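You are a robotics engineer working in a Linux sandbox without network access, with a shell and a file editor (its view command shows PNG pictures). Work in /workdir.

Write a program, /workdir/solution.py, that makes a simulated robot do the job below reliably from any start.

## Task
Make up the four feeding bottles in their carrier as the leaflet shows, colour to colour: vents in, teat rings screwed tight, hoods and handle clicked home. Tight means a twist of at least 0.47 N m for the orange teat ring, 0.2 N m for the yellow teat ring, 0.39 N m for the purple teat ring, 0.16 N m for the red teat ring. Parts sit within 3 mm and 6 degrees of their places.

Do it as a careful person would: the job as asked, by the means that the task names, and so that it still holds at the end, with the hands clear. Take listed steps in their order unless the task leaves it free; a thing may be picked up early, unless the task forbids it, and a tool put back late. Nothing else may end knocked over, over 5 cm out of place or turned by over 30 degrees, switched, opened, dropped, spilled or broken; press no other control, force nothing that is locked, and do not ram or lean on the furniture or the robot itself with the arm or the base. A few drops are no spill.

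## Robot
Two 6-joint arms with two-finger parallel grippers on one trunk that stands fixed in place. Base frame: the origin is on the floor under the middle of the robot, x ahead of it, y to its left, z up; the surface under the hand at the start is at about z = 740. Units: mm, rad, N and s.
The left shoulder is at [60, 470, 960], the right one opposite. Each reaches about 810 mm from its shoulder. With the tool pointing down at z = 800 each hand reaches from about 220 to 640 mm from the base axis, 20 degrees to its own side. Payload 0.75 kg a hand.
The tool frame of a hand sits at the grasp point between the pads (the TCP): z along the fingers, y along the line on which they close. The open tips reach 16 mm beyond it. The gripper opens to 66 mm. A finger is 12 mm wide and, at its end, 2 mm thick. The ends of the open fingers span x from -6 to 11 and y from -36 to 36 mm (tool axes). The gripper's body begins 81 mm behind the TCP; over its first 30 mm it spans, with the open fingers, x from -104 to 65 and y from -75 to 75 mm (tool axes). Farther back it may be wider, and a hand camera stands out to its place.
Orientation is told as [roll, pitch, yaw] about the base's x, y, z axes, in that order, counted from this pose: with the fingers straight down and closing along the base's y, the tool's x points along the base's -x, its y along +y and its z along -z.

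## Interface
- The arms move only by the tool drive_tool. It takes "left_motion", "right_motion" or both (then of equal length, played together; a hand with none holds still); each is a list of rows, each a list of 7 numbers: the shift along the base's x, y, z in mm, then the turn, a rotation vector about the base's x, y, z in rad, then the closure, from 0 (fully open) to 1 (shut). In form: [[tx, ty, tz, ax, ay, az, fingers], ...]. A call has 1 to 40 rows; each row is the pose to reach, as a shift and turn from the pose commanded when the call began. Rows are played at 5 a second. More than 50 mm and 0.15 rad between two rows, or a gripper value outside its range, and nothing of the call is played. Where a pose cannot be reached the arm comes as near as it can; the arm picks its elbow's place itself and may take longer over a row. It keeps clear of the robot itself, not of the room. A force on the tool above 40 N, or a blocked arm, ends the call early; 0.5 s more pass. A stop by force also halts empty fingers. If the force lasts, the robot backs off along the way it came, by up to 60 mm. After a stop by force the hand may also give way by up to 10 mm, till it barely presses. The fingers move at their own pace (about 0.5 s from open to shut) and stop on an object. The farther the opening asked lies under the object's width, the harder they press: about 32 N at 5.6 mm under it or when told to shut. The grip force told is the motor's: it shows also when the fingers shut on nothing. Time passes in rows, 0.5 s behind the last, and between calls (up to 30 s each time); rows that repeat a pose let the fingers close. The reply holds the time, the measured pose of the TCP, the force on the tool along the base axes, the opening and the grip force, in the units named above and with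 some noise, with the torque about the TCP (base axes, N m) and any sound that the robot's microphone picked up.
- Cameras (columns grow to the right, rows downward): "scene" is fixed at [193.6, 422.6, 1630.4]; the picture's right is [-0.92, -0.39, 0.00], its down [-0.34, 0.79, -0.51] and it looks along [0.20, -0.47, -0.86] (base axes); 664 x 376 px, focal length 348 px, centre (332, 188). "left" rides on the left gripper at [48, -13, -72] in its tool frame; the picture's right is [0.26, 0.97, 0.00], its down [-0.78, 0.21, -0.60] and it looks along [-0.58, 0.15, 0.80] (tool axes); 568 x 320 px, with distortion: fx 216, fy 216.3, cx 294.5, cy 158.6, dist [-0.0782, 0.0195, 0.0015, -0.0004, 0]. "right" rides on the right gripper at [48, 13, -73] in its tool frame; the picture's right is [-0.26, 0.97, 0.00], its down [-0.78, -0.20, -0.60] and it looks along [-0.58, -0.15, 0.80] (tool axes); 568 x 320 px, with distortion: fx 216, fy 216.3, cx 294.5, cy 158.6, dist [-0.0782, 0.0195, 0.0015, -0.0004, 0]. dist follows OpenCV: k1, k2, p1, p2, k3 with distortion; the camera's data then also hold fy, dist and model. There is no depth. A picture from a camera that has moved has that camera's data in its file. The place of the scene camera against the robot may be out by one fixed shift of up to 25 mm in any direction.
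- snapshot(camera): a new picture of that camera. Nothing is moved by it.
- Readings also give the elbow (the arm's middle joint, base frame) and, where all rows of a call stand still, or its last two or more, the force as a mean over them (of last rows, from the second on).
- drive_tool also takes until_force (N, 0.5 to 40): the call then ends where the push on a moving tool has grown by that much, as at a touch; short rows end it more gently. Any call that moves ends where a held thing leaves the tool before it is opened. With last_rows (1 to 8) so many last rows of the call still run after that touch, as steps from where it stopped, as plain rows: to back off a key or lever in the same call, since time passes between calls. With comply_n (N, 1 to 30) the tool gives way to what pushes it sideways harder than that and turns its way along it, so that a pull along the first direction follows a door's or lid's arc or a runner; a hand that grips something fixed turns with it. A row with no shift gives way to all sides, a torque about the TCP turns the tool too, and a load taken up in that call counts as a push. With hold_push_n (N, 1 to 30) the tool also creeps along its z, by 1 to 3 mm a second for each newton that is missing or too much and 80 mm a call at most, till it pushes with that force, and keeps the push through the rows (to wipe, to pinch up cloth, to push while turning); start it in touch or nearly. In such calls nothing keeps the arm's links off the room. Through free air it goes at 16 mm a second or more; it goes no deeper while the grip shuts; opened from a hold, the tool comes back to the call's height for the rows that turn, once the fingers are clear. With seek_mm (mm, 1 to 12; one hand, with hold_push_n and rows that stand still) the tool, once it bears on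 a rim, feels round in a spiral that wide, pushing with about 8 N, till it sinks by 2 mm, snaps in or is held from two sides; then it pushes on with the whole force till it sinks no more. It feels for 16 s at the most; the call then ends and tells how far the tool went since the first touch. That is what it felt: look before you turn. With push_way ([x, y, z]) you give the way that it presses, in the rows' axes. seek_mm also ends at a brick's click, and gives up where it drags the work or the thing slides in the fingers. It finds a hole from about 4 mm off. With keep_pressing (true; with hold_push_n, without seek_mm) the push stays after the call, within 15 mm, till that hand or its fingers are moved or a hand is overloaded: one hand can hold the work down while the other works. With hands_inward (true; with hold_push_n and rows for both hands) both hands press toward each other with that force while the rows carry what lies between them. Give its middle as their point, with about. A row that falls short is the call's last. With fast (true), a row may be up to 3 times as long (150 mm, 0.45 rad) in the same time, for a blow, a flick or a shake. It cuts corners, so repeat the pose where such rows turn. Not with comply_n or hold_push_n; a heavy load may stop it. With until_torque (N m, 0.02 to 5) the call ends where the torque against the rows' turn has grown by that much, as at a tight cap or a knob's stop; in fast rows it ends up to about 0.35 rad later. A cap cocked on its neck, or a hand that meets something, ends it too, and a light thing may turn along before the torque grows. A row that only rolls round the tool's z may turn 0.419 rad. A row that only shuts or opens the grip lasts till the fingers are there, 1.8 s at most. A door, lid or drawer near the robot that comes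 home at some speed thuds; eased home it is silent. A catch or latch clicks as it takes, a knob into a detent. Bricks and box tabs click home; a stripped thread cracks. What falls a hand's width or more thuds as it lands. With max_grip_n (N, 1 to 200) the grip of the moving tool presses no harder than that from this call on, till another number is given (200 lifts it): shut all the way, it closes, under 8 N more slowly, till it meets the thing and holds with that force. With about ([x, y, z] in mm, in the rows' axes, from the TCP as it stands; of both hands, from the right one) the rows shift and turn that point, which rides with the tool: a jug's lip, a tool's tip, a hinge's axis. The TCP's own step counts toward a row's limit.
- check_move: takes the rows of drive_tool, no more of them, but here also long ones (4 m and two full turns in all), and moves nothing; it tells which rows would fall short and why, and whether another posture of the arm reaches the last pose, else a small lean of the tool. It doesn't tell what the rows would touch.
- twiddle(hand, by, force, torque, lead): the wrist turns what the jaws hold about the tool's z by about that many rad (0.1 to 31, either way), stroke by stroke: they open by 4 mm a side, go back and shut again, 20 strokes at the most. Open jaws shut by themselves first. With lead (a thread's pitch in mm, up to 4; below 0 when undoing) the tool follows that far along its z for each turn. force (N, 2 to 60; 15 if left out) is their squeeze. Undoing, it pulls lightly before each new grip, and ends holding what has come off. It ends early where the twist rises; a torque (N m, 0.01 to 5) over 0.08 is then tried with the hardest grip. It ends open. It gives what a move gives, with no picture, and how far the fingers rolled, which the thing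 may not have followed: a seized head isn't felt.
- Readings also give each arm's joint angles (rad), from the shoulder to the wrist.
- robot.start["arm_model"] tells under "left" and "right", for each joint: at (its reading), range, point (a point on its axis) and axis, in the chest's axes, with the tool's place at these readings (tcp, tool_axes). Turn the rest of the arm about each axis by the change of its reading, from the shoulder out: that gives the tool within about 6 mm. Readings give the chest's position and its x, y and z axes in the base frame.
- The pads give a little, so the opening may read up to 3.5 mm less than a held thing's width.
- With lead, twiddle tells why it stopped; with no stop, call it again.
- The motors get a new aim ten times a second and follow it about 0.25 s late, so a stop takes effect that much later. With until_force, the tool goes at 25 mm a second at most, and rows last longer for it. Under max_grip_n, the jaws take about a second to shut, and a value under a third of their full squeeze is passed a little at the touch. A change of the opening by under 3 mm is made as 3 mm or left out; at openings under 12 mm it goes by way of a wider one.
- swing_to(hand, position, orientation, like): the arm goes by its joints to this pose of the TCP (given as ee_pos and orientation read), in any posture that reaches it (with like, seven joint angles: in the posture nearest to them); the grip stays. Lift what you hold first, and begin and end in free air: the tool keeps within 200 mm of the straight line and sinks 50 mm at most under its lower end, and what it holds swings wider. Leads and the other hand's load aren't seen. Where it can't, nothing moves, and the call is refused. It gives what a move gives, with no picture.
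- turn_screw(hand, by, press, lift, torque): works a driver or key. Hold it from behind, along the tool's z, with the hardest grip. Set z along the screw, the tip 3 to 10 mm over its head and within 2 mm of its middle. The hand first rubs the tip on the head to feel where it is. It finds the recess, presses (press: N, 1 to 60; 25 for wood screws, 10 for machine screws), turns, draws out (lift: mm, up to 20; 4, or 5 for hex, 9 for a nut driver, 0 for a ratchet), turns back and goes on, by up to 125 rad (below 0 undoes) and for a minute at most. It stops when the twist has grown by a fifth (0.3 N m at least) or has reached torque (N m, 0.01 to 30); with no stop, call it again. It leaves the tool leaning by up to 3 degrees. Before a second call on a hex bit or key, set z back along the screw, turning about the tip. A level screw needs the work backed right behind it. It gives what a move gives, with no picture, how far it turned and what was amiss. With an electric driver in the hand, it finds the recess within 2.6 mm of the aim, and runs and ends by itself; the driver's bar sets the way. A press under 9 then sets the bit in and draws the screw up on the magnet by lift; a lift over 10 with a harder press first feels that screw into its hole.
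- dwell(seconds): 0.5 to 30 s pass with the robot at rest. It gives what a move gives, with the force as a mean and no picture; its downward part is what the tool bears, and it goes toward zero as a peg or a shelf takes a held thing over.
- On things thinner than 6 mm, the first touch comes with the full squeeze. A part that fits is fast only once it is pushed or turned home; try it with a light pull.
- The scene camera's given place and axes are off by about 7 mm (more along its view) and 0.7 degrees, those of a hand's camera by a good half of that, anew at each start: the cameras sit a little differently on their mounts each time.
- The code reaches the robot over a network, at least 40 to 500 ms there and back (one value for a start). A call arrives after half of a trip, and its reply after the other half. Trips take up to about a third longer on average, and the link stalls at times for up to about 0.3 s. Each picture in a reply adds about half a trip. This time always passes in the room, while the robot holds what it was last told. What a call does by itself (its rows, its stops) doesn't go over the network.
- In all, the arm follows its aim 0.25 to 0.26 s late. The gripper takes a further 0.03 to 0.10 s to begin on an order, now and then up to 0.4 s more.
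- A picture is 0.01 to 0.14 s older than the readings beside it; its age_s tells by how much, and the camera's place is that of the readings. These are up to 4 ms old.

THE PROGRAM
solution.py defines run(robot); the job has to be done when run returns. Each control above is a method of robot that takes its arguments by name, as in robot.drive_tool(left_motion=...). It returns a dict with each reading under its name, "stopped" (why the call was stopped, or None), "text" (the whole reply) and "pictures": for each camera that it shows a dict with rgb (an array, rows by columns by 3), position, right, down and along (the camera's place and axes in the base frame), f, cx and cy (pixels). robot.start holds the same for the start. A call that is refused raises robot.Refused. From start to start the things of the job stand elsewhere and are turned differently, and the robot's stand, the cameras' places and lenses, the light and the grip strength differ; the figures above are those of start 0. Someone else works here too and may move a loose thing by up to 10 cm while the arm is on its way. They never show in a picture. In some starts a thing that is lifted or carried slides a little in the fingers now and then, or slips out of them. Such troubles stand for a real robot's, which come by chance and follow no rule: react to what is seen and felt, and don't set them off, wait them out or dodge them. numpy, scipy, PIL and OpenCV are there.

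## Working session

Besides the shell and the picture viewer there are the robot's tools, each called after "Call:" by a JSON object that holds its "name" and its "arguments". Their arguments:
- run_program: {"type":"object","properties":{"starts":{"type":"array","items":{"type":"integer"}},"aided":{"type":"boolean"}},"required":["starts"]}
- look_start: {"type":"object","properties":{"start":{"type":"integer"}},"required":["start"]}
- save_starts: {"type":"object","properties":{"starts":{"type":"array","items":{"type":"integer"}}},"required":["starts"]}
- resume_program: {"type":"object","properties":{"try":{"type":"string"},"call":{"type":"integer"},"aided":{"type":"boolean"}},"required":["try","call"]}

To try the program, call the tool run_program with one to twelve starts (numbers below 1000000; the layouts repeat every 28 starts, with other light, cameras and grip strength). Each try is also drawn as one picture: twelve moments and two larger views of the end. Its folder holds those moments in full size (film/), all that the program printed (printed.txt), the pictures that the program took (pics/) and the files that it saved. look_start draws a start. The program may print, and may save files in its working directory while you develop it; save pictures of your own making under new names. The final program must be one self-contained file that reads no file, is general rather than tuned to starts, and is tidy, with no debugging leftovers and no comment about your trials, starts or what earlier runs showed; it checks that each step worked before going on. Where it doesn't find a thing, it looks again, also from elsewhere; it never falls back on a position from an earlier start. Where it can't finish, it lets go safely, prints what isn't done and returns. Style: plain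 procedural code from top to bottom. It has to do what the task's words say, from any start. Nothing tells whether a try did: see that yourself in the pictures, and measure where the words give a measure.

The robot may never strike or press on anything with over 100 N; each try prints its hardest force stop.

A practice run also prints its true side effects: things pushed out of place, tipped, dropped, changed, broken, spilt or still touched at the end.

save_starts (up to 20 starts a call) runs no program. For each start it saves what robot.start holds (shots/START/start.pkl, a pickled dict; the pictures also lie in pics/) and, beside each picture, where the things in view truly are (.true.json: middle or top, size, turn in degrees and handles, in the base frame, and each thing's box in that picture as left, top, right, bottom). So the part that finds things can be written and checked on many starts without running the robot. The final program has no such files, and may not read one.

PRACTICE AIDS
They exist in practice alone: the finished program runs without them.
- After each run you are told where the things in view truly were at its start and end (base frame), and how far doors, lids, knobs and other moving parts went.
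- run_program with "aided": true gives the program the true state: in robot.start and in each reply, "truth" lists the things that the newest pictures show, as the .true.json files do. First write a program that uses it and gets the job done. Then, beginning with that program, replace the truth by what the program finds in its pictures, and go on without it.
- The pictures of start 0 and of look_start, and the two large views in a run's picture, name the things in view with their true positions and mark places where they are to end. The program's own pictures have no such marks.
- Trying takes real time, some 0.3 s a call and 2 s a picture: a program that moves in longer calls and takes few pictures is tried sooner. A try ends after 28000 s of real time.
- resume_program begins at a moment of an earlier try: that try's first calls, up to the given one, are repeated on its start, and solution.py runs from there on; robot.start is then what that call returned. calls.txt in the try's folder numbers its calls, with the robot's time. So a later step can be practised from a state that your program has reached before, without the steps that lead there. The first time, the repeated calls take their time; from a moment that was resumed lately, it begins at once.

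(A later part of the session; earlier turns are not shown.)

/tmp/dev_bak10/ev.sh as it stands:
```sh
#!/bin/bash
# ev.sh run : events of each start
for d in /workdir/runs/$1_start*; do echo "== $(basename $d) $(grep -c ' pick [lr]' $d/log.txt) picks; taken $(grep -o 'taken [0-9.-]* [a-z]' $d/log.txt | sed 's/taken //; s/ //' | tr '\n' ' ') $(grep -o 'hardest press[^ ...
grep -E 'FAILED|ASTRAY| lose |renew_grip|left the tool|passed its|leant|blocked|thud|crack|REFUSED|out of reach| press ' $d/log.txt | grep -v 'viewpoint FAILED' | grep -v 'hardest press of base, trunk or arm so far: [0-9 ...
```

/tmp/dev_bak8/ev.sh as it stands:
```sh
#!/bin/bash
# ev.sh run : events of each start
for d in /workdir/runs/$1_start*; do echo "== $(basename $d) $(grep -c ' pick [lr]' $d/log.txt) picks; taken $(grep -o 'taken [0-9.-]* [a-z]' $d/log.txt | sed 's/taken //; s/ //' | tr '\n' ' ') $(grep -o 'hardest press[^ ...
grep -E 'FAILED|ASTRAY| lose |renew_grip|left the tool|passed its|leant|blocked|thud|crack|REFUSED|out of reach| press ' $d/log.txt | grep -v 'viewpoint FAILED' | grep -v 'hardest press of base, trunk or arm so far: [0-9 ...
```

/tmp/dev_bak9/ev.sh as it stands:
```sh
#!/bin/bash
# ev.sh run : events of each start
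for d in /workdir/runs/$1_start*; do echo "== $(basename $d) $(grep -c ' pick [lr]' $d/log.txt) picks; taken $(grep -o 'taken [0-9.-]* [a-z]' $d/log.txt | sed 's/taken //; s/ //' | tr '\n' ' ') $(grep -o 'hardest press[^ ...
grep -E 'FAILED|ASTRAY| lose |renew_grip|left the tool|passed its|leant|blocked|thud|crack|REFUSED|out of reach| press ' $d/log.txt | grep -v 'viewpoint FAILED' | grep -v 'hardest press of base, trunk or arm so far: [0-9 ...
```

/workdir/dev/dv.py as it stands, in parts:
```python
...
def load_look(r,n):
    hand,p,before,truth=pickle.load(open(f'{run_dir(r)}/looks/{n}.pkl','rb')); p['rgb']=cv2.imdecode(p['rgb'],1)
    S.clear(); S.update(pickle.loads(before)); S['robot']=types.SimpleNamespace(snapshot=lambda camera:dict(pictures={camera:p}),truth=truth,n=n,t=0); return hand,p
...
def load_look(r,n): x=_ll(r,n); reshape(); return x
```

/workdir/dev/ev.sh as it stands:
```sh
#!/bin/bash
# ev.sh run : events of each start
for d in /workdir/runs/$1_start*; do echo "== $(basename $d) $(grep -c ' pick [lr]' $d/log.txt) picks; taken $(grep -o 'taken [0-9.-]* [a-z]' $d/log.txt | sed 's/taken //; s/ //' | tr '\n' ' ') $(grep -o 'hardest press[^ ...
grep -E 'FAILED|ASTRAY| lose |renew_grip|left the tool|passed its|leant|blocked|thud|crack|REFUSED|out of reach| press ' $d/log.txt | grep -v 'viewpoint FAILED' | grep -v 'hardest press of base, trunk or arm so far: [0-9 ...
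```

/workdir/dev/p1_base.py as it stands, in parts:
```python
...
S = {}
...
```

Call:
{"name": "run_program", "arguments": {"starts": [55,56,57,58,66,67,68,73,82,89,90,91], "aided": true}}

```text
start 55: the program ran to its end; ended at 1297 s after 952 calls; force stops 0; side effects: none; picture: runs/038_start55/film.png
truly, at the start (base frame, mm): bottle carrier middle [545.0, 20.0, 758.0], turned -94.0 degrees; orange banded bottle middle [502.0, 241.0, 800.0], turned -92.0 degrees; vent tube middle [356.0, 367.0, 757.0], turned -83.0 degrees; yellow banded bottle middle [506.0, 372.0, 800.0], turned -92.0 degrees; vent tube middle [438.0, 326.0, 755.0], turned 19.0 degrees; purple banded bottle middle [499.0, 175.0, 800.0], turned -92.0 degrees; vent tube middle [353.0, 294.0, 757.0], turned -107.0 degrees; red banded bottle middle [504.0, 307.0, 800.0], turned -92.0 degrees; vent tube middle [394.0, 178.0, 781.0], turned 88.0 degrees; orange teat ring middle [453.0, -219.0, 772.0], turned 72.0 degrees; orange hood middle [491.0, -371.0, 768.0], turned 72.0 degrees; yellow teat ring middle [412.0, -345.0, 772.0], turned 72.0 degrees; yellow hood middle [512.0, -308.0, 768.0], turned 72.0 degrees; purple teat ring middle [474.0, -157.0, 772.0], turned 72.0 degrees; purple hood middle [533.0, -246.0, 768.0], turned 72.0 degrees; red teat ring middle [432.0, -282.0, 772.0], turned 72.0 degrees
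truly, at the end (base frame, mm): bottle carrier middle [545.0, 19.0, 758.0], turned -93.0 degrees; orange banded bottle middle [593.0, 60.0, 802.0], turned -66.0 degrees; vent tube middle [502.0, 69.0, 825.0], turned 62.0 degrees; yellow banded bottle middle [588.0, -27.0, 802.0], turned -7.0 degrees; vent tube middle [588.0, -26.0, 825.0], turned 36.0 degrees; purple banded bottle middle [502.0, 69.0, 802.0], turned -96.0 degrees; vent tube middle [497.0, -22.0, 825.0], turned 79.0 degrees; red banded bottle middle [498.0, -22.0, 802.0], turned -56.0 degrees; vent tube middle [594.0, 61.0, 825.0], turned 156.0 degrees; orange teat ring middle [593.0, 60.0, 874.0], turned 44.0 degrees; orange hood middle [593.0, 60.0, 884.0], turned 33.0 degrees; yellow teat ring middle [588.0, -27.0, 874.0], turned -36.0 degrees; yellow hood middle [588.0, -27.0, 883.0], turned 169.0 degrees; purple teat ring middle [502.0, 69.0, 874.0], turned 64.0 degrees; purple hood middle [502.0, 69.0, 883.0], turned 64.0 degrees; red teat ring middle [498.0, -22.0, 874.0], turned 105.0 degrees
t 1297 calls 952 cpu 160

start 56: the program ran to its end; ended at 1176 s after 875 calls; force stops 0; side effects: none; picture: runs/038_start56/film.png
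truly, at the start (base frame, mm): bottle carrier middle [510.0, -38.0, 758.0], turned 93.0 degrees; orange banded bottle middle [488.0, 204.0, 800.0], turned -82.0 degrees; vent tube middle [339.0, 330.0, 759.0], turned 15.0 degrees; yellow banded bottle middle [470.0, 335.0, 800.0], turned -82.0 degrees; vent tube middle [420.0, 248.0, 755.0], turned -165.0 degrees; purple banded bottle middle [497.0, 139.0, 800.0], turned -82.0 degrees; vent tube middle [354.0, 238.0, 755.0], turned 27.0 degrees; red banded bottle middle [479.0, 270.0, 800.0], turned -82.0 degrees; vent tube middle [393.0, 124.0, 781.0], turned 98.0 degrees; orange teat ring middle [366.0, -306.0, 772.0], turned 105.0 degrees; orange hood middle [481.0, -412.0, 768.0], turned 105.0 degrees; yellow teat ring middle [400.0, -434.0, 772.0], turned 105.0 degrees; yellow hood middle [464.0, -348.0, 768.0], turned 105.0 degrees; purple teat ring middle [348.0, -242.0, 772.0], turned 105.0 degrees; purple hood middle [447.0, -284.0, 768.0], turned 105.0 degrees; red teat ring middle [383.0, -370.0, 772.0], turned 105.0 degrees
truly, at the end (base frame, mm): bottle carrier middle [502.0, -37.0, 758.0], turned 92.0 degrees; orange banded bottle middle [460.0, -83.0, 802.0], turned -69.0 degrees; vent tube middle [457.0, 9.0, 825.0], turned 51.0 degrees; yellow banded bottle middle [456.0, 8.0, 802.0], turned -107.0 degrees; vent tube middle [547.0, 10.0, 825.0], turned 41.0 degrees; purple banded bottle middle [550.0, -81.0, 802.0], turned 176.0 degrees; vent tube middle [550.0, -81.0, 825.0], turned -18.0 degrees; red banded bottle middle [547.0, 10.0, 802.0], turned -160.0 degrees; vent tube middle [460.0, -82.0, 825.0], turned 156.0 degrees; orange teat ring middle [460.0, -83.0, 874.0], turned 139.0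 degrees; orange hood middle [460.0, -83.0, 883.0], turned 172.0 degrees; yellow teat ring middle [456.0, 8.0, 874.0], turned 134.0 degrees; yellow hood middle [456.0, 8.0, 883.0], turned 66.0 degrees; purple teat ring middle [550.0, -81.0, 874.0], turned 29.0 degrees; purple hood middle [550.0, -81.0, 883.0], turned -178.0 degrees; red teat ring middle [547.0, 10.0, 874.0], turned 35.0 degrees
t 1176 calls 875 cpu 134

start 57: the program ran to its end; ended at 1424 s after 890 calls; force stops 0; side effects: none; picture: runs/038_start57/film.png
truly, at the start (base frame, mm): bottle carrier middle [499.0, -35.0, 758.0], turned -90.0 degrees; orange banded bottle middle [480.0, 202.0, 800.0], turned -90.0 degrees; vent tube middle [300.0, 253.0, 753.0], turned 91.0 degrees; yellow banded bottle middle [465.0, 311.0, 800.0], turned 6.0 degrees; vent tube middle [427.0, 358.0, 756.0], turned -1.0 degrees; purple banded bottle middle [480.0, 136.0, 800.0], turned -90.0 degrees; vent tube middle [307.0, 185.0, 754.0], turned 68.0 degrees; red banded bottle middle [409.0, 204.0, 800.0], turned 9.0 degrees; vent tube middle [375.0, 136.0, 781.0], turned 90.0 degrees; orange teat ring middle [349.0, -316.0, 772.0], turned 108.0 degrees; orange hood middle [469.0, -417.0, 768.0], turned 108.0 degrees; yellow teat ring middle [389.0, -442.0, 772.0], turned 108.0 degrees; yellow hood middle [449.0, -354.0, 768.0], turned 108.0 degrees; purple teat ring middle [329.0, -254.0, 772.0], turned 108.0 degrees; purple hood middle [429.0, -291.0, 768.0], turned 108.0 degrees; red teat ring middle [369.0, -379.0, 772.0], turned 108.0 degrees
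truly, at the end (base frame, mm): bottle carrier middle [499.0, -37.0, 758.0], turned -90.0 degrees; orange banded bottle middle [546.0, 8.0, 802.0], turned -66.0 degrees; vent tube middle [455.0, 11.0, 825.0], turned 42.0 degrees; yellow banded bottle middle [544.0, -82.0, 802.0], turned -58.0 degrees; vent tube middle [546.0, 9.0, 825.0], turned -110.0 degrees; purple banded bottle middle [454.0, 10.0, 802.0], turned -101.0 degrees; vent tube middle [454.0, -81.0, 825.0], turned 88.0 degrees; red banded bottle middle [455.0, -81.0, 802.0], turned -34.0 degrees; vent tube middle [545.0, -82.0, 825.0], turned 53.0 degrees; orange teat ring middle [546.0, 8.0, 874.0], turned 36.0 degrees; orange hood middle [546.0, 8.0, 883.0], turned 29.0 degrees; yellow teat ring middle [544.0, -82.0, 874.0], turned 109.0 degrees; yellow hood middle [544.0, -82.0, 883.0], turned 53.0 degrees; purple teat ring middle [454.0, 10.0, 874.0], turned 87.0 degrees; purple hood middle [454.0, 10.0, 883.0], turned -133.0 degrees; red teat ring middle [455.0, -81.0, 874.0], turned 123.0 degrees
t 1424 calls 890 cpu 132

start 58: the program ran to its end; ended at 515 s after 380 calls; force stops 0; side effects: feed bottle yellow is still touched; feed ring yellow is still touched; picture: runs/038_start58/film.png
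truly, at the start (base frame, mm): bottle carrier middle [344.0, 133.0, 758.0], turned -98.0 degrees; orange banded bottle middle [418.0, 356.0, 800.0], turned -91.0 degrees; vent tube middle [294.0, 482.0, 755.0], turned 158.0 degrees; yellow banded bottle middle [420.0, 488.0, 800.0], turned -91.0 degrees; vent tube middle [353.0, 503.0, 759.0], turned 17.0 degrees; purple banded bottle middle [417.0, 290.0, 800.0], turned -91.0 degrees; vent tube middle [336.0, 360.0, 755.0], turned -31.0 degrees; red banded bottle middle [419.0, 422.0, 800.0], turned -91.0 degrees; vent tube middle [312.0, 291.0, 781.0], turned 89.0 degrees; orange teat ring middle [299.0, -101.0, 772.0], turned 86.0 degrees; orange hood middle [373.0, -239.0, 768.0], turned 86.0 degrees; yellow teat ring middle [289.0, -233.0, 772.0], turned 86.0 degrees; yellow hood middle [378.0, -173.0, 768.0], turned 86.0 degrees; purple teat ring middle [304.0, -35.0, 772.0], turned 86.0 degrees; purple hood middle [383.0, -107.0, 768.0], turned 86.0 degrees; red teat ring middle [294.0, -167.0, 772.0], turned 86.0 degrees
truly, at the end (base frame, mm): bottle carrier middle [342.0, 135.0, 758.0], turned -99.0 degrees; orange banded bottle middle [393.0, 174.0, 802.0], turned -115.0 degrees; vent tube middle [307.0, 187.0, 825.0], turned 27.0 degrees; yellow banded bottle middle [345.0, -172.0, 981.0], turned -124.0 degrees; vent tube middle [394.0, 174.0, 825.0], turned 30.0 degrees; purple banded bottle middle [306.0, 186.0, 802.0], turned -114.0 degrees; vent tube middle [291.0, 96.0, 825.0], turned 36.0 degrees; red banded bottle middle [292.0, 97.0, 802.0], turned -144.0 degrees; vent tube middle [339.0, -158.0, 998.0], turned 95.0 degrees; orange teat ring middle [299.0, -101.0, 772.0], turned 86.0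 degrees; orange hood middle [373.0, -239.0, 768.0], turned 86.0 degrees; yellow teat ring middle [337.0, -147.0, 1108.0], turned -109.0 degrees; yellow hood middle [378.0, -173.0, 768.0], turned 86.0 degrees; purple teat ring middle [304.0, -35.0, 772.0], turned 86.0 degrees; purple hood middle [383.0, -107.0, 768.0], turned 86.0 degrees; red teat ring middle [294.0, -167.0, 772.0], turned 86.0 degrees
ABORT

start 66: the program ran to its end; ended at 1744 s after 1014 calls; force stops 0; side effects: none; picture: runs/038_start66/film.png
truly, at the start (base frame, mm): bottle carrier middle [443.0, 131.0, 758.0], turned -177.0 degrees; orange banded bottle middle [496.0, 361.0, 800.0], turned -88.0 degrees; vent tube middle [349.0, 482.0, 756.0], turned -106.0 degrees; yellow banded bottle middle [504.0, 502.0, 800.0], turned -3.0 degrees; vent tube middle [396.0, 389.0, 755.0], turned -59.0 degrees; purple banded bottle middle [499.0, 295.0, 800.0], turned -88.0 degrees; vent tube middle [423.0, 495.0, 755.0], turned -30.0 degrees; red banded bottle middle [493.0, 426.0, 800.0], turned -88.0 degrees; vent tube middle [394.0, 290.0, 781.0], turned 92.0 degrees; orange teat ring middle [407.0, -111.0, 772.0], turned 73.0 degrees; orange hood middle [448.0, -262.0, 768.0], turned 73.0 degrees; yellow teat ring middle [368.0, -237.0, 772.0], turned 73.0 degrees; yellow hood middle [468.0, -199.0, 768.0], turned 73.0 degrees; purple teat ring middle [426.0, -48.0, 772.0], turned 73.0 degrees; purple hood middle [487.0, -136.0, 768.0], turned 73.0 degrees; red teat ring middle [387.0, -174.0, 772.0], turned 73.0 degrees
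truly, at the end (base frame, mm): bottle carrier middle [443.0, 133.0, 758.0], turned -177.0 degrees; orange banded bottle middle [490.0, 90.0, 802.0], turned -69.0 degrees; vent tube middle [487.0, 181.0, 825.0], turned 0.0 degrees; yellow banded bottle middle [401.0, 85.0, 802.0], turned -10.0 degrees; vent tube middle [400.0, 86.0, 825.0], turned 118.0 degrees; purple banded bottle middle [487.0, 180.0, 802.0], turned -93.0 degrees; vent tube middle [398.0, 176.0, 825.0], turned 50.0 degrees; red banded bottle middle [398.0, 176.0, 802.0], turned -127.0 degrees; vent tube middle [489.0, 90.0, 825.0], turned 125.0 degrees; orange teat ring middle [490.0, 90.0, 874.0], turned 68.0 degrees; orange hood middle [490.0, 90.0, 884.0], turned 122.0 degrees; yellow teat ring middle [401.0, 85.0, 874.0], turned 78.0 degrees; yellow hood middle [401.0, 85.0, 883.0], turned 43.0 degrees; purple teat ring middle [487.0, 180.0, 874.0], turned 38.0 degrees; purple hood middle [487.0, 180.0, 883.0], turned 95.0 degrees; red teat ring middle [398.0, 176.0, 874.0], turned 58.0 degrees
t 1743 calls 1014 cpu 156

start 67: the program ran to its end; ended at 1087 s after 808 calls; force stops 0; side effects: none; picture: runs/038_start67/film.png
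truly, at the start (base frame, mm): bottle carrier middle [446.0, -51.0, 758.0], turned 91.0 degrees; orange banded bottle middle [491.0, 200.0, 800.0], turned -95.0 degrees; vent tube middle [311.0, 197.0, 753.0], turned 88.0 degrees; yellow banded bottle middle [502.0, 331.0, 800.0], turned -95.0 degrees; vent tube middle [392.0, 274.0, 781.0], turned 85.0 degrees; purple banded bottle middle [486.0, 134.0, 800.0], turned -95.0 degrees; vent tube middle [387.0, 208.0, 781.0], turned 85.0 degrees; red banded bottle middle [497.0, 265.0, 800.0], turned -95.0 degrees; vent tube middle [382.0, 142.0, 781.0], turned 85.0 degrees; orange teat ring middle [357.0, -299.0, 772.0], turned 94.0 degrees; orange hood middle [451.0, -425.0, 768.0], turned 94.0 degrees; yellow teat ring middle [367.0, -431.0, 772.0], turned 94.0 degrees; yellow hood middle [446.0, -359.0, 768.0], turned 94.0 degrees; purple teat ring middle [352.0, -234.0, 772.0], turned 94.0 degrees; purple hood middle [441.0, -293.0, 768.0], turned 94.0 degrees; red teat ring middle [362.0, -365.0, 772.0], turned 94.0 degrees
truly, at the end (base frame, mm): bottle carrier middle [443.0, -49.0, 758.0], turned 91.0 degrees; orange banded bottle middle [399.0, -96.0, 802.0], turned 132.0 degrees; vent tube middle [398.0, -4.0, 825.0], turned 35.0 degrees; yellow banded bottle middle [399.0, -4.0, 802.0], turned -136.0 degrees; vent tube middle [488.0, -95.0, 825.0], turned -101.0 degrees; purple banded bottle middle [489.0, -95.0, 802.0], turned -81.0 degrees; vent tube middle [488.0, -2.0, 825.0], turned 128.0 degrees; red banded bottle middle [488.0, -2.0, 802.0], turned -100.0 degrees; vent tube middle [399.0, -97.0, 825.0], turned 8.0 degrees; orange teat ring middle [399.0, -96.0, 874.0], turned 94.0 degrees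; orange hood middle [399.0, -96.0, 884.0], turned 138.0 degrees; yellow teat ring middle [399.0, -4.0, 874.0], turned 93.0 degrees; yellow hood middle [399.0, -4.0, 883.0], turned 95.0 degrees; purple teat ring middle [489.0, -95.0, 874.0], turned 141.0 degrees; purple hood middle [489.0, -95.0, 883.0], turned 175.0 degrees; red teat ring middle [488.0, -2.0, 874.0], turned 50.0 degrees
t 1087 calls 808 cpu 115

start 68: the program ran to its end; ended at 87 s after 60 calls; force stops 0; side effects: none; picture: runs/038_start68/film.png
truly, at the start (base frame, mm): bottle carrier middle [492.0, -46.0, 758.0], turned 1.0 degrees; orange banded bottle middle [495.0, 220.0, 800.0], turned -77.0 degrees; vent tube middle [371.0, 341.0, 755.0], turned 87.0 degrees; yellow banded bottle middle [464.0, 349.0, 800.0], turned -77.0 degrees; vent tube middle [322.0, 301.0, 757.0], turned -90.0 degrees; purple banded bottle middle [510.0, 156.0, 800.0], turned -77.0 degrees; vent tube middle [393.0, 196.0, 781.0], turned 103.0 degrees; red banded bottle middle [480.0, 285.0, 800.0], turned -77.0 degrees; vent tube middle [408.0, 132.0, 781.0], turned 103.0 degrees; orange teat ring middle [390.0, -277.0, 772.0], turned 95.0 degrees; orange hood middle [485.0, -401.0, 768.0], turned 95.0 degrees; yellow teat ring middle [401.0, -408.0, 772.0], turned 95.0 degrees; yellow hood middle [479.0, -335.0, 768.0], turned 95.0 degrees; purple teat ring middle [384.0, -211.0, 772.0], turned 95.0 degrees; purple hood middle [473.0, -269.0, 768.0], turned 95.0 degrees; red teat ring middle [395.0, -342.0, 772.0], turned 95.0 degrees
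truly, at the end (base frame, mm): bottle carrier middle [492.0, -46.0, 758.0], turned 1.0 degrees; orange banded bottle middle [495.0, 220.0, 800.0], turned -77.0 degrees; vent tube middle [371.0, 341.0, 755.0], turned 87.0 degrees; yellow banded bottle middle [464.0, 349.0, 800.0], turned -77.0 degrees; vent tube middle [322.0, 301.0, 757.0], turned -90.0 degrees; purple banded bottle middle [510.0, 156.0, 800.0], turned -77.0 degrees; vent tube middle [393.0, 196.0, 781.0], turned 103.0 degrees; red banded bottle middle [480.0, 285.0, 800.0], turned -77.0 degrees; vent tube middle [408.0, 132.0, 781.0], turned 103.0 degrees; orange teat ring middle [390.0, -277.0, 772.0], turned 95.0 degrees; orange hood middle [485.0, -401.0, 768.0], turned 95.0 degrees; yellow teat ring middle [401.0, -408.0, 772.0], turned 95.0 degrees; yellow hood middle [479.0, -335.0, 768.0], turned 95.0 degrees; purple teat ring middle [384.0, -211.0, 772.0], turned 95.0 degrees; purple hood middle [473.0, -269.0, 768.0], turned 95.0 degrees; red teat ring middle [395.0, -342.0, 772.0], turned 95.0 degrees
Nothing is done. Not found: bottle, vent
t 87 calls 60 cpu 13

start 73: the program ran to its end; ended at 1483 s after 1002 calls; force stops 0; side effects: none; picture: runs/038_start73/film.png
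truly, at the start (base frame, mm): bottle carrier middle [545.0, 37.0, 758.0], turned 94.0 degrees; orange banded bottle middle [530.0, 252.0, 800.0], turned -90.0 degrees; vent tube middle [368.0, 453.0, 751.0], turned 160.0 degrees; yellow banded bottle middle [530.0, 384.0, 800.0], turned -90.0 degrees; vent tube middle [452.0, 357.0, 755.0], turned 68.0 degrees; purple banded bottle middle [530.0, 186.0, 800.0], turned -90.0 degrees; vent tube middle [425.0, 252.0, 781.0], turned 90.0 degrees; red banded bottle middle [530.0, 318.0, 800.0], turned -90.0 degrees; vent tube middle [425.0, 186.0, 781.0], turned 90.0 degrees; orange teat ring middle [440.0, -193.0, 772.0], turned 86.0 degrees; orange hood middle [514.0, -331.0, 768.0], turned 86.0 degrees; yellow teat ring middle [430.0, -324.0, 772.0], turned 86.0 degrees; yellow hood middle [519.0, -265.0, 768.0], turned 86.0 degrees; purple teat ring middle [445.0, -127.0, 772.0], turned 86.0 degrees; purple hood middle [524.0, -199.0, 768.0], turned 86.0 degrees; red teat ring middle [435.0, -258.0, 772.0], turned 86.0 degrees
truly, at the end (base frame, mm): bottle carrier middle [548.0, 38.0, 758.0], turned 93.0 degrees; orange banded bottle middle [506.0, -8.0, 802.0], turned -107.0 degrees; vent tube middle [501.0, 82.0, 825.0], turned -87.0 degrees; yellow banded bottle middle [501.0, 82.0, 802.0], turned -123.0 degrees; vent tube middle [597.0, -4.0, 825.0], turned -23.0 degrees; purple banded bottle middle [596.0, -4.0, 802.0], turned -148.0 degrees; vent tube middle [505.0, -9.0, 825.0], turned 159.0 degrees; red banded bottle middle [592.0, 86.0, 802.0], turned -92.0 degrees; vent tube middle [592.0, 87.0, 825.0], turned -178.0 degrees; orange teat ring middle [506.0, -8.0, 874.0], turned 90.0 degrees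; orange hood middle [506.0, -8.0, 883.0], turned 169.0 degrees; yellow teat ring middle [501.0, 82.0, 874.0], turned 66.0 degrees; yellow hood middle [501.0, 82.0, 883.0], turned 179.0 degrees; purple teat ring middle [596.0, -4.0, 874.0], turned 116.0 degrees; purple hood middle [596.0, -4.0, 883.0], turned -162.0 degrees; red teat ring middle [592.0, 86.0, 874.0], turned 48.0 degrees
t 1483 calls 1002 cpu 158

start 82: the program ran to its end; ended at 1359 s after 896 calls; force stops 0; side effects: none; picture: runs/038_start82/film.png
truly, at the start (base frame, mm): bottle carrier middle [417.0, 9.0, 758.0], turned -89.0 degrees; orange banded bottle middle [486.0, 242.0, 800.0], turned -87.0 degrees; vent tube middle [424.0, 248.0, 755.0], turned -8.0 degrees; yellow banded bottle middle [479.0, 374.0, 800.0], turned -87.0 degrees; vent tube middle [362.0, 240.0, 755.0], turned 33.0 degrees; purple banded bottle middle [490.0, 176.0, 800.0], turned -87.0 degrees; vent tube middle [328.0, 331.0, 757.0], turned -46.0 degrees; red banded bottle middle [482.0, 308.0, 800.0], turned -87.0 degrees; vent tube middle [385.0, 170.0, 781.0], turned 93.0 degrees; orange teat ring middle [341.0, -217.0, 772.0], turned 76.0 degrees; orange hood middle [392.0, -365.0, 768.0], turned 76.0 degrees; yellow teat ring middle [310.0, -345.0, 772.0], turned 76.0 degrees; yellow hood middle [407.0, -301.0, 768.0], turned 76.0 degrees; purple teat ring middle [356.0, -153.0, 772.0], turned 76.0 degrees; purple hood middle [422.0, -236.0, 768.0], turned 76.0 degrees; red teat ring middle [325.0, -281.0, 772.0], turned 76.0 degrees
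truly, at the end (base frame, mm): bottle carrier middle [414.0, 10.0, 758.0], turned -90.0 degrees; orange banded bottle middle [460.0, 56.0, 802.0], turned -96.0 degrees; vent tube middle [372.0, 55.0, 825.0], turned -13.0 degrees; yellow banded bottle middle [461.0, -35.0, 802.0], turned -90.0 degrees; vent tube middle [460.0, 56.0, 825.0], turned 22.0 degrees; purple banded bottle middle [371.0, 56.0, 802.0], turned -88.0 degrees; vent tube middle [370.0, -36.0, 825.0], turned 92.0 degrees; red banded bottle middle [370.0, -36.0, 802.0], turned -98.0 degrees; vent tube middle [461.0, -36.0, 825.0], turned 141.0 degrees; orange teat ring middle [460.0, 56.0, 874.0], turned 49.0 degrees; orange hood middle [460.0, 56.0, 884.0], turned 96.0 degrees; yellow teat ring middle [461.0, -35.0, 874.0], turned 48.0 degrees; yellow hood middle [461.0, -35.0, 883.0], turned 146.0 degrees; purple teat ring middle [371.0, 56.0, 874.0], turned 57.0 degrees; purple hood middle [371.0, 56.0, 883.0], turned -130.0 degrees; red teat ring middle [370.0, -36.0, 874.0], turned 80.0 degrees
t 1359 calls 896 cpu 131

start 89: the program ran to its end; ended at 718 s after 471 calls; force stops 0; side effects: feed bottle yellow is still touched; feed ring yellow is still touched; picture: runs/038_start89/film.png
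truly, at the start (base frame, mm): bottle carrier middle [528.0, 63.0, 758.0], turned -89.0 degrees; orange banded bottle middle [527.0, 308.0, 800.0], turned -92.0 degrees; vent tube middle [382.0, 414.0, 757.0], turned -86.0 degrees; yellow banded bottle middle [538.0, 452.0, 800.0], turned -77.0 degrees; vent tube middle [425.0, 377.0, 781.0], turned 88.0 degrees; purple banded bottle middle [525.0, 242.0, 800.0], turned -92.0 degrees; vent tube middle [422.0, 311.0, 781.0], turned 88.0 degrees; red banded bottle middle [530.0, 374.0, 800.0], turned -92.0 degrees; vent tube middle [420.0, 246.0, 781.0], turned 88.0 degrees; orange teat ring middle [440.0, -200.0, 772.0], turned 79.0 degrees; orange hood middle [498.0, -346.0, 768.0], turned 79.0 degrees; yellow teat ring middle [415.0, -330.0, 772.0], turned 79.0 degrees; yellow hood middle [510.0, -281.0, 768.0], turned 79.0 degrees; purple teat ring middle [452.0, -135.0, 772.0], turned 79.0 degrees; purple hood middle [522.0, -216.0, 768.0], turned 79.0 degrees; red teat ring middle [427.0, -265.0, 772.0], turned 79.0 degrees
truly, at the end (base frame, mm): bottle carrier middle [528.0, 63.0, 758.0], turned -89.0 degrees; orange banded bottle middle [572.0, 110.0, 802.0], turned -113.0 degrees; vent tube middle [482.0, 109.0, 825.0], turned 130.0 degrees; yellow banded bottle middle [466.0, -97.0, 856.0], turned -121.0 degrees; vent tube middle [484.0, 16.0, 825.0], turned -75.0 degrees; purple banded bottle middle [483.0, 108.0, 802.0], turned -105.0 degrees; vent tube middle [571.0, 110.0, 825.0], turned 111.0 degrees; red banded bottle middle [484.0, 16.0, 802.0], turned -131.0 degrees; vent tube middle [465.0, -95.0, 879.0], turned -70.0 degrees; orange teat ring middle [442.0, -206.0, 772.0], turned 81.0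 degrees; orange hood middle [502.0, -349.0, 768.0], turned 80.0 degrees; yellow teat ring middle [468.0, -97.0, 977.0], turned -115.0 degrees; yellow hood middle [514.0, -284.0, 768.0], turned 81.0 degrees; purple teat ring middle [453.0, -142.0, 772.0], turned 81.0 degrees; purple hood middle [525.0, -219.0, 768.0], turned 81.0 degrees; red teat ring middle [431.0, -270.0, 772.0], turned 81.0 degrees
ABORT

start 90: the program ran to its end; ended at 1398 s after 829 calls; force stops 0; side effects: none; picture: runs/038_start90/film.png
truly, at the start (base frame, mm): bottle carrier middle [472.0, 4.0, 758.0], turned -81.0 degrees; orange banded bottle middle [527.0, 253.0, 800.0], turned -94.0 degrees; vent tube middle [393.0, 397.0, 756.0], turned -72.0 degrees; yellow banded bottle middle [537.0, 384.0, 800.0], turned -94.0 degrees; vent tube middle [383.0, 322.0, 757.0], turned -68.0 degrees; purple banded bottle middle [522.0, 187.0, 800.0], turned -94.0 degrees; vent tube middle [465.0, 325.0, 755.0], turned -33.0 degrees; red banded bottle middle [532.0, 319.0, 800.0], turned -94.0 degrees; vent tube middle [417.0, 195.0, 781.0], turned 86.0 degrees; orange teat ring middle [444.0, -232.0, 772.0], turned 73.0 degrees; orange hood middle [485.0, -383.0, 768.0], turned 73.0 degrees; yellow teat ring middle [405.0, -358.0, 772.0], turned 73.0 degrees; yellow hood middle [505.0, -320.0, 768.0], turned 73.0 degrees; purple teat ring middle [464.0, -169.0, 772.0], turned 73.0 degrees; purple hood middle [525.0, -257.0, 768.0], turned 73.0 degrees; red teat ring middle [425.0, -295.0, 772.0], turned 73.0 degrees
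truly, at the end (base frame, mm): bottle carrier middle [445.0, 32.0, 758.0], turned -90.0 degrees; orange banded bottle middle [490.0, 78.0, 802.0], turned -136.0 degrees; vent tube middle [490.0, 80.0, 825.0], turned 5.0 degrees; yellow banded bottle middle [492.0, -11.0, 802.0], turned 169.0 degrees; vent tube middle [401.0, -11.0, 825.0], turned 79.0 degrees; purple banded bottle middle [401.0, 79.0, 802.0], turned -130.0 degrees; vent tube middle [400.0, 80.0, 825.0], turned -19.0 degrees; red banded bottle middle [401.0, -12.0, 802.0], turned -127.0 degrees; vent tube middle [491.0, -12.0, 825.0], turned 171.0 degrees; orange teat ring middle [490.0, 78.0, 874.0], turned 16.0 degrees; orange hood middle [490.0, 78.0, 883.0], turned 73.0 degrees; yellow teat ring middle [492.0, -11.0, 874.0], turned 28.0 degrees; yellow hood middle [492.0, -11.0, 883.0], turned 153.0 degrees; purple teat ring middle [401.0, 79.0, 874.0], turned 52.0 degrees; purple hood middle [401.0, 79.0, 883.0], turned -159.0 degrees; red teat ring middle [401.0, -12.0, 874.0], turned 88.0 degrees
t 1398 calls 829 cpu 118

start 91: the program ran to its end; ended at 1357 s after 871 calls; force stops 0; side effects: none; picture: runs/038_start91/film.png
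truly, at the start (base frame, mm): bottle carrier middle [467.0, 45.0, 758.0], turned -88.0 degrees; orange banded bottle middle [493.0, 275.0, 800.0], turned -89.0 degrees; vent tube middle [419.0, 416.0, 755.0], turned 48.0 degrees; yellow banded bottle middle [492.0, 407.0, 800.0], turned -89.0 degrees; vent tube middle [315.0, 373.0, 753.0], turned 90.0 degrees; purple banded bottle middle [494.0, 209.0, 800.0], turned -89.0 degrees; vent tube middle [388.0, 274.0, 781.0], turned 91.0 degrees; red banded bottle middle [492.0, 341.0, 800.0], turned -89.0 degrees; vent tube middle [389.0, 208.0, 781.0], turned 91.0 degrees; orange teat ring middle [407.0, -210.0, 772.0], turned 70.0 degrees; orange hood middle [442.0, -363.0, 768.0], turned 70.0 degrees; yellow teat ring middle [362.0, -334.0, 772.0], turned 70.0 degrees; yellow hood middle [464.0, -300.0, 768.0], turned 70.0 degrees; purple teat ring middle [429.0, -148.0, 772.0], turned 70.0 degrees; purple hood middle [486.0, -238.0, 768.0], turned 70.0 degrees; red teat ring middle [385.0, -272.0, 772.0], turned 70.0 degrees
truly, at the end (base frame, mm): bottle carrier middle [466.0, 45.0, 758.0], turned -88.0 degrees; orange banded bottle middle [508.0, 93.0, 802.0], turned -97.0 degrees; vent tube middle [508.0, 94.0, 825.0], turned 33.0 degrees; yellow banded bottle middle [514.0, 1.0, 802.0], turned -87.0 degrees; vent tube middle [419.0, 89.0, 825.0], turned 19.0 degrees; purple banded bottle middle [419.0, 88.0, 802.0], turned -108.0 degrees; vent tube middle [514.0, 2.0, 825.0], turned -3.0 degrees; red banded bottle middle [422.0, -3.0, 802.0], turned -114.0 degrees; vent tube middle [421.0, -4.0, 825.0], turned 87.0 degrees; orange teat ring middle [508.0, 93.0, 874.0], turned 21.0 degrees; orange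 hood middle [508.0, 93.0, 884.0], turned 113.0 degrees; yellow teat ring middle [514.0, 1.0, 874.0], turned 42.0 degrees; yellow hood middle [514.0, 1.0, 883.0], turned 163.0 degrees; purple teat ring middle [419.0, 88.0, 874.0], turned 59.0 degrees; purple hood middle [419.0, 88.0, 884.0], turned -149.0 degrees; red teat ring middle [422.0, -3.0, 874.0], turned 58.0 degrees
t 1357 calls 871 cpu 128
```

```bash
cd /workdir/dev; W=900 ./ev.sh 038
```

```text
== 038_start55 28 picks; taken 0.31y 0.64o 0.26r 0.59p  

== 038_start56 24 picks; taken 0.54p 0.71o 0.27r 0.33y  

== 038_start57 24 picks; taken 0.30y 0.25r 0.63o 0.53p  

== 038_start58 11 picks; taken  
345 ASTRAY yellow bottle  ;346 start_thread !;346 ASTRAY yellow bottle  ;347 put_down !;347 route ! left ;347 travel ! left ;355 ASTRAY yellow bottle  ;356 start_thread !;356 ASTRAY yellow bottle  ;357 put_down !;357 hold_out !;357 screw_ring !;358 put_down !;359 put_down !;360 put_down !;361 put_down !;362 put_down !;363 put_down !;364 put_down !;365 put_down !;366 put_down !;367 put_down !;368 put_down !;369 put_down !;370 put_down !;371 put_down !;372 put_down !;373 put_down !;374 put_down !;375 put_down !;376 put_down !;377 put_down !;378 put_down !;379 put_down !;380 put_down !;

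== 038_start66 29 picks; taken 0.61o 0.55p 0.30y 0.27r  
462 ASTRAY purple bottle  ;462 ASTRAY purple bottle  ;462 ASTRAY purple bottle  ;462 ASTRAY purple bottle  ;464 ASTRAY purple bottle  ;

== 038_start67 23 picks; taken 0.56p 0.64o 0.26r 0.29y  

== 038_start68 0 picks; taken  

== 038_start73 30 picks; taken 0.56p 0.65o 0.27r 0.31y  
234 pick !;369 ASTRAY purple bottle  ;370 start_thread !;370 ASTRAY purple bottle  ;

== 038_start82 25 picks; taken 0.31y 0.25r 0.62o 0.57p  

== 038_start89 14 picks; taken  
325 ASTRAY yellow ring  ;326 start_thread !;326 ASTRAY yellow ring  ;327 put_down !;334 ASTRAY yellow ring  ;335 start_thread !;335 ASTRAY yellow ring  ;336 put_down !;343 ASTRAY yellow ring  ;344 start_thread !;344 ASTRAY yellow ring  ;345 put_down !;345 route ! left ;345 travel ! left ;353 ASTRAY yellow bottle  ;354 start_thread !;354 screw_ring !;355 put_down !;356 put_down !;357 put_down !;358 put_down !;359 put_down !;370 ASTRAY yellow ring  ;371 put_down !;391 ASTRAY yellow ring  ;392 start_thread !;392 ASTRAY yellow ring  ;393 put_down !;400 ASTRAY yellow ring  ;401 start_thread !;401 ASTRAY yellow ring  ;402 put_down !;409 ASTRAY yellow ring  ;410 start_thread !;410 ASTRAY yellow ring  ;411 put_down !;418 ASTRAY yellow ring  ;419 start_thread !;419 screw_ring !;430 ASTRAY yellow ring  ;431 put_down !;451 ASTRAY yellow ring  ;452 start_thread !;452 ASTRAY yellow ring  ;453 put_dow

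== 038_start90 25 picks; taken 0.31y 0.26r 0.04o 0.64o 0.55p  
471 aim_at ! right 37.00 carrier False;471 place !;752 pick !;

== 038_start91 25 picks; taken 0.31y 0.25r 0.61o 0.55p  
```

```bash
cd /workdir/dev; cut -c1-200 ../runs/038_start68/log.txt | head -70
```

```text
[2 2] look r 1.0s ok9 rR9(1,-2,1|0) oH7(6,2,0|0) oR9(-5,-1,1|0) yH9(1,3,0|0) yR8(5,-4,0|0) pH9(-4,4,0|0) pR8(-9,0,0|0)
[4 6] look r 0.4s ok10 oH7(2,-2,0|0) yR8(0,-3,0|0) pR8(-2,2,0|0) C9(-2,5,0|0)
[6 10] look r 0.2s ok10 pR8(-1,3,0|0) C9(0,4,0|0)
[8 12] look r 0.3s ok2 
[10 15] look r 0.7s ok9 oH6(0,-3,0|0) C9(1,3,0|0)
[12 18] look r 0.3s ok12 yR8(0,-2,1|0) pR8(-1,2,0|0) C9(-1,3,0|0) pB7(-3,2,0|0) V2(-2,2,0|0) oB6(-2,0,0|0)
[14 20] look l 0.4s ok5 pB6(2,-1,0|0) V5(2,-2,0|0) V6(2,-2,0|0) oB8(2,-1,0|0)
[16 23] look l 0.5s ok6 
[18 27] look l 0.3s ok14 oH8(1,-3,0|0) yR7(-1,-3,1|0) C8(1,2,0|0) pB7(1,2,0|0) oB8(1,2,0|0)
[20 29] look l 0.2s ok6 yR7(-1,-2,1|0) C9(1,3,0|0)
[22 31] look l 0.4s ok11 yR8(-1,-3,1|0) pB8(1,2,0|0) oB8(0,3,0|0)
[24 34] look l 0.4s ok9 yR7(0,-4,0|0) oB8(0,2,0|0)
[26 39] look l 0.4s ok6 V7(1,1,1|-3)
[28 44] look l 0.6s ok7 
[30 48] look l 0.5s ok14 oH8(0,-3,0|0) yR6(0,-3,0|0) V5(0,2,0|0) V5(0,2,0|0) oB8(0,3,0|0) V7(0,3,0|-2) rB8(0,2,0|0)
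[32 51] look l 0.2s ok9 yR7(0,-2,0|0) C8(0,3,0|0)
[34 53] look l 0.3s ok7 oH7(0,-2,0|0) yR7(-1,-2,0|0) C9(0,3,0|0) pB7(0,3,0|0)
[36 55] look l 0.3s ok5 pB!0 V3
[38 60] look l 0.4s ok13 oH5(0,-4,0|0) yH7(0,-3,0|0) V8(1,3,-3|-6)
[40 62] look l 0.2s ok9 V8(0,1,-1|-4)
[42 65] look l 0.4s ok14 oH7(0,-4,0|0) yH8(0,-3,0|0) V8(0,2,0|-4)
[44 68] look l 0.2s ok8 
[46 70] look l 0.3s ok11 rR8(0,-2,1|0) yR8(0,-4,0|0) oB8(1,2,0|0)
[48 72] look l 0.6s ok5 pB!0 V!0 V!0 V!0 V!0(0,1,0|-4)
[50 74] look l 0.6s ok4 pB!0 V!0 V!0 V!0 V!0(0,0,0|-4)
[52 77] look l 0.2s ok9 V7(-1,0,0|-4)
[54 80] look l 0.3s ok14 oH8(0,-4,0|0) yH8(0,-3,0|0) V8(-1,2,0|-4)
[56 83] look l 0.2s ok7 oH3(0,-3,0|0) yH8(0,-2,0|0)
[58 85] look l 0.3s ok12 rR8(0,-3,1|0) yR7(0,-4,0|0) oB8(1,2,0|0)
[60 87] look l 0.7s ok5 pR3(0,-2,1|0) pB!0 V!0 V!0 V!0 V!0(0,0,0|-4)
```

```bash
cd /workdir/dev; cat dv.py lk.py; python3 lk.py 038_68 14 16 26 36 48 50
```

```text
# dev helpers: load the parts into this namespace
import os
os.environ['OMP_NUM_THREADS']='1';os.environ['OPENBLAS_NUM_THREADS']='1'
import glob,pickle,json,time,sys,types
for _f in sorted(glob.glob('/workdir/dev/p[0-9]_*.py')): exec(compile(open(_f).read(),_f,'exec'))
from mont import mont
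cv2.setNumThreads(1)
np.set_printoptions(precision=2,suppress=True,linewidth=190)
def fake(start): return types.SimpleNamespace(start=start)
def overlay(view,s=1.15,some=None,hid=False):
    im=cv2.resize((np.clip(view['image'],0,1)[...,::-1]**.8*255).astype(np.uint8),None,fx=s,fy=s,interpolation=cv2.INTER_CUBIC)
    if hid:
        cs,_=cv2.findContours(cv2.resize(view['hidden'],im.shape[1::-1]).round().astype(np.uint8),cv2.RETR_LIST,cv2.CHAIN_APPROX_NONE); cv2.drawContours(im,cs,-1,(255,0,255),1)
    for thing,points,normal,inner in expected_edges(view,some or S['things']):
        uv=pixels(view,apply(where(thing),points)); f,good,free=find_edges(view,uv,normal,inner,2); r=((uv-f)*normal).sum(1)
        for a,e,g in zip(uv,r,good): cv2.circle(im,tuple(np.int32(((a+.5)*s-.5)*16)),11,(0,0,255) if not g else (0,255,0) if abs(e)<.7 else (255,255,255) if e>0 else (0,0,0),-1,cv2.LINE_AA,4)
    return im

def run_dir(r): return glob.glob(f'/workdir/runs/{r}*')[0] if '_' not in r else '/workdir/runs/'+r.replace('_','_start').replace('startstart','start')
def load_look(r,n):
    hand,p,before,truth=pickle.load(open(f'{run_dir(r)}/looks/{n}.pkl','rb')); p['rgb']=cv2.imdecode(p['rgb'],1)
    S.clear(); S.update(pickle.loads(before)); S['robot']=types.SimpleNamespace(snapshot=lambda camera:dict(pictures={camera:p}),truth=truth,n=n,t=0); return hand,p
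def load_ck(r,n):
    d,n=pickle.load(open(glob.glob(f'{run_dir(r)}/ck_{n}_*.pkl')[0],'rb')); S.clear(); S.update(d); S['robot']=types.SimpleNamespace(n=n,t=0,truth=None)
def relook(r,n,s=1.12,hid=False):
    hand,p=load_look(r,n); v=look(hand); im=overlay(v,s,hid=hid); cv2.putText(im,f'{n} {hand}',(4,14),0,.45,(255,255,255)); return v,im
def sheet(ims,cols=2,name='a'):
    h=max(i.shape[0] for i in ims); w=max(i.shape[1] for i in ims); ims=[np.pad(i,((0,h-i.shape[0]),(0,w-i.shape[1]),(0,0))) for i in ims]
    ims+= [ims[0]*0]*(-len(ims)%cols); cv2.imwrite(f'/workdir/v/{name}.png',np.vstack([np.hstack(ims[k:k+cols]) for k in range(0,len(ims),cols)]))
def reshape():
    for t in S['things']: t['pieces']=shape(t['kind'],t['colour'])
_ll=load_look
def load_look(r,n): x=_ll(r,n); reshape(); return x
exec(open('/workdir/dev/dv.py').read())
ims=[]
for n in sys.argv[2:]:
    v,im=relook(sys.argv[1],int(n),1.12 if len(sys.argv)>3 else 2); ims.append(im)
    print(n,[(t['name'],"%.2f"%t["support"],'LOST'*t['lost']) for t in S['things'] if t['shown'] and t['support']<.6])
sheet(ims,2 if len(ims)>1 else 1)
14 [('vent', '0.54', '')]
16 []
26 [('vent', '0.53', ''), ('vent', '0.58', '')]
36 [('purple bottle', '0.00', 'LOST'), ('vent', '0.34', '')]
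48 [('purple bottle', '0.00', 'LOST'), ('vent', '0.00', 'LOST'), ('vent', '0.00', 'LOST'), ('vent', '0.00', 'LOST'), ('vent', '0.00', 'LOST')]
50 [('purple bottle', '0.00', 'LOST'), ('vent', '0.00', 'LOST'), ('vent', '0.00', 'LOST'), ('vent', '0.00', 'LOST')]
```

View /workdir/v/a.png

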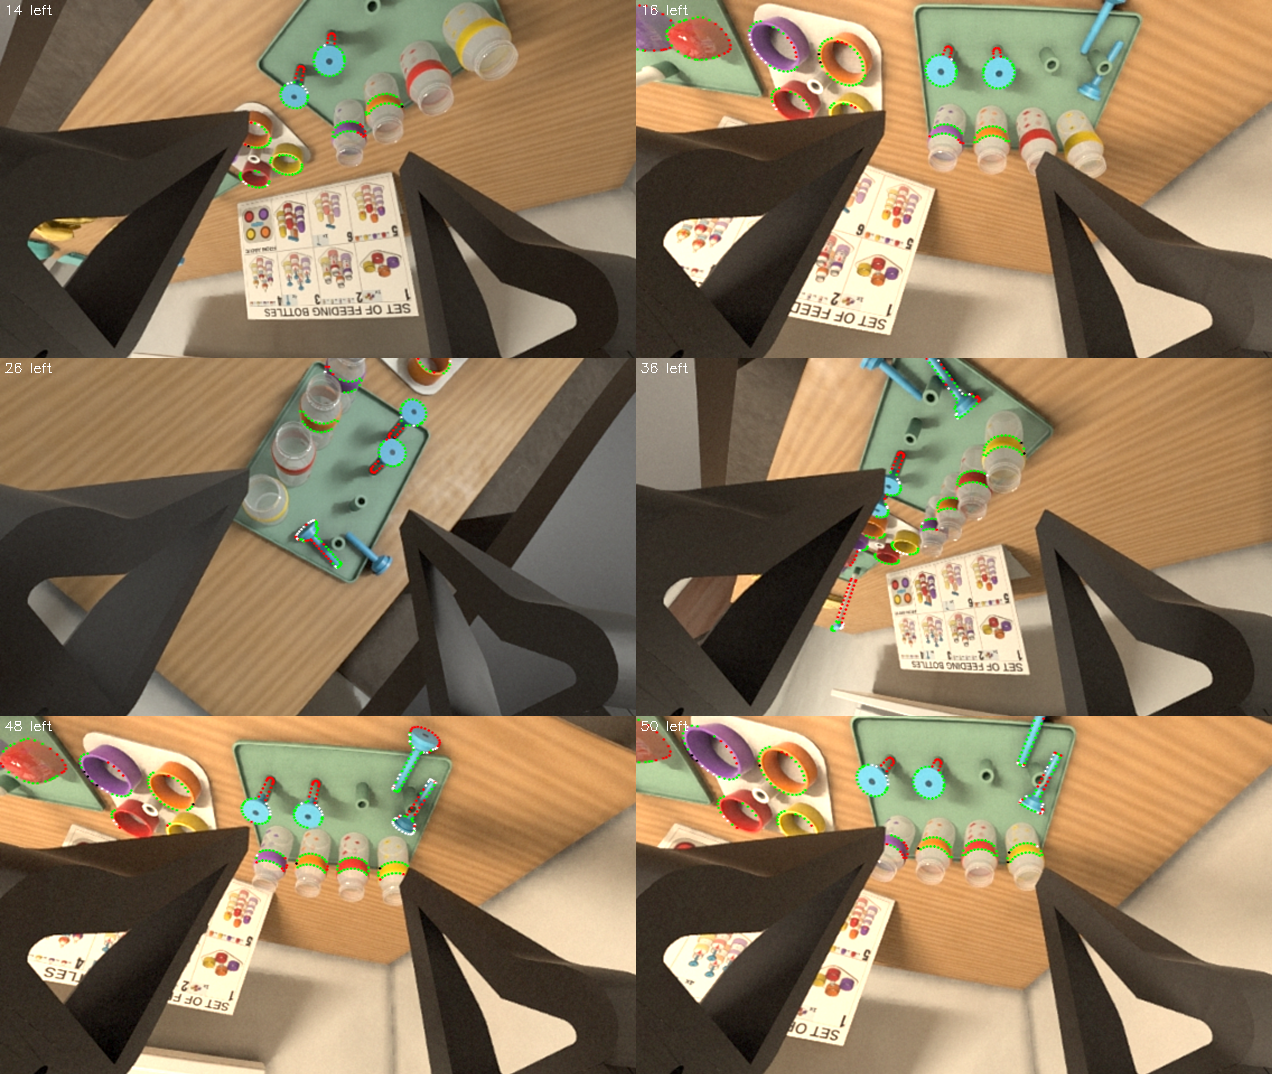

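```bash
cd /workdir/dev; cat > t1.py <<'E'
exec(open('/workdir/dev/dv.py').read())
def stats(r,ns):
    for n in ns:
        hand,p=load_look(r,n); image=p['rgb'].astype(np.float32)/255
        h,s,v=cv2.split(cv2.cvtColor(cv2.GaussianBlur(image,(0,0),1.0),cv2.COLOR_RGB2HSV))
        m=(h>24)&(h<42)&(s>.25)&(s<.56)&(v>.2); w=(h>12)&(h<50)&(s>.2)&(s<.8)&(v>.2)
        H,he,se=np.histogram2d(h[w],s[w],[np.arange(12,51,2),np.arange(.2,.81,.02)]); H=cv2.GaussianBlur(H,(0,0),1); i,j=np.unravel_index(H.argmax(),H.shape)
        print(r,n,hand,m.sum(),np.median(image[m],0),'mode h %.0f s %.2f'%(he[i]+1,se[j]+.01),w.sum(),S[hand].get('gain'))
stats('038_68',range(2,62,2))
E
python3 t1.py
```

```text
038_68 2 right 69182 [0.55 0.42 0.29] mode h 31 s 0.47 77318 None
038_68 4 right 57365 [0.54 0.42 0.29] mode h 31 s 0.47 73361 [1.09 1.13 1.19]
038_68 6 right 58611 [0.51 0.39 0.26] mode h 31 s 0.49 66562 [1.11 1.14 1.19]
038_68 8 right 37586 [0.44 0.33 0.23] mode h 31 s 0.49 44403 [1.18 1.23 1.31]
038_68 10 right 41228 [0.44 0.34 0.23] mode h 31 s 0.49 50179 [1.38 1.45 1.54]
038_68 12 right 57175 [0.53 0.41 0.28] mode h 31 s 0.47 77972 [1.35 1.42 1.51]
038_68 14 left 43257 [0.51 0.38 0.27] mode h 27 s 0.59 102952 None
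038_68 16 left 19543 [0.36 0.28 0.22] mode h 27 s 0.59 93037 [1.19 1.23 1.18]
038_68 18 left 25799 [0.55 0.39 0.27] mode h 27 s 0.59 81179 [1.66 1.65 1.49]
038_68 20 left 38663 [0.55 0.4  0.27] mode h 27 s 0.21 99467 [1.1  1.22 1.25]
038_68 22 left 35123 [0.41 0.31 0.23] mode h 27 s 0.57 96889 [1.1  1.16 1.14]
038_68 24 left 36030 [0.5  0.37 0.26] mode h 27 s 0.57 97928 [1.47 1.51 1.41]
038_68 26 left 34319 [0.55 0.38 0.25] mode h 27 s 0.57 84404 [1.2  1.26 1.23]
038_68 28 left 34933 [0.49 0.36 0.26] mode h 27 s 0.59 101950 [1.1  1.22 1.25]
038_68 30 left 30528 [0.51 0.36 0.24] mode h 27 s 0.57 73756 [1.22 1.36 1.43]
038_68 32 left 38270 [0.58 0.41 0.28] mode h 27 s 0.21 92718 [1.19 1.31 1.34]
038_68 34 left 37799 [0.53 0.38 0.26] mode h 27 s 0.59 96052 [1.04 1.12 1.1 ]
038_68 36 left 30992 [0.43 0.34 0.25] mode h 27 s 0.59 94089 [1.13 1.21 1.19]
038_68 38 left 25054 [0.55 0.4  0.26] mode h 27 s 0.57 66163 [1.39 1.43 1.34]
038_68 40 left 21737 [0.58 0.41 0.27] mode h 27 s 0.57 67924 [1.09 1.22 1.3 ]
038_68 42 left 27311 [0.55 0.4  0.27] mode h 27 s 0.59 86469 [1.03 1.18 1.28]
038_68 44 left 42715 [0.41 0.31 0.22] mode h 27 s 0.57 101535 [1.09 1.19 1.2 ]
038_68 46 left 35587 [0.4  0.31 0.22] mode h 27 s 0.57 96191 [1.46 1.51 1.42]
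038_68 48 left 19126 [0.33 0.26 0.2 ] mode h 27 s 0.59 93553 [1.5  1.55 1.46]
038_68 50 left 18240 [0.35 0.28 0.23] mode h 27 s 0.59 95829 [1.82 1.79 1.58]
038_68 52 left 12003 [0.43 0.33 0.24] mode h 27 s 0.21 83231 [1.7  1.67 1.48]
038_68 54 left 25372 [0.53 0.38 0.26] mode h 27 s 0.59 82110 [1.4  1.44 1.43]
038_68 56 left 37563 [0.47 0.35 0.24] mode h 27 s 0.57 93229 [1.13 1.25 1.29]
038_68 58 left 38512 [0.45 0.34 0.24] mode h 27 s 0.57 96355 [1.26 1.32 1.27]
038_68 60 left 18858 [0.32 0.25 0.2 ] mode h 27 s 0.59 93006 [1.34 1.39 1.32]
```

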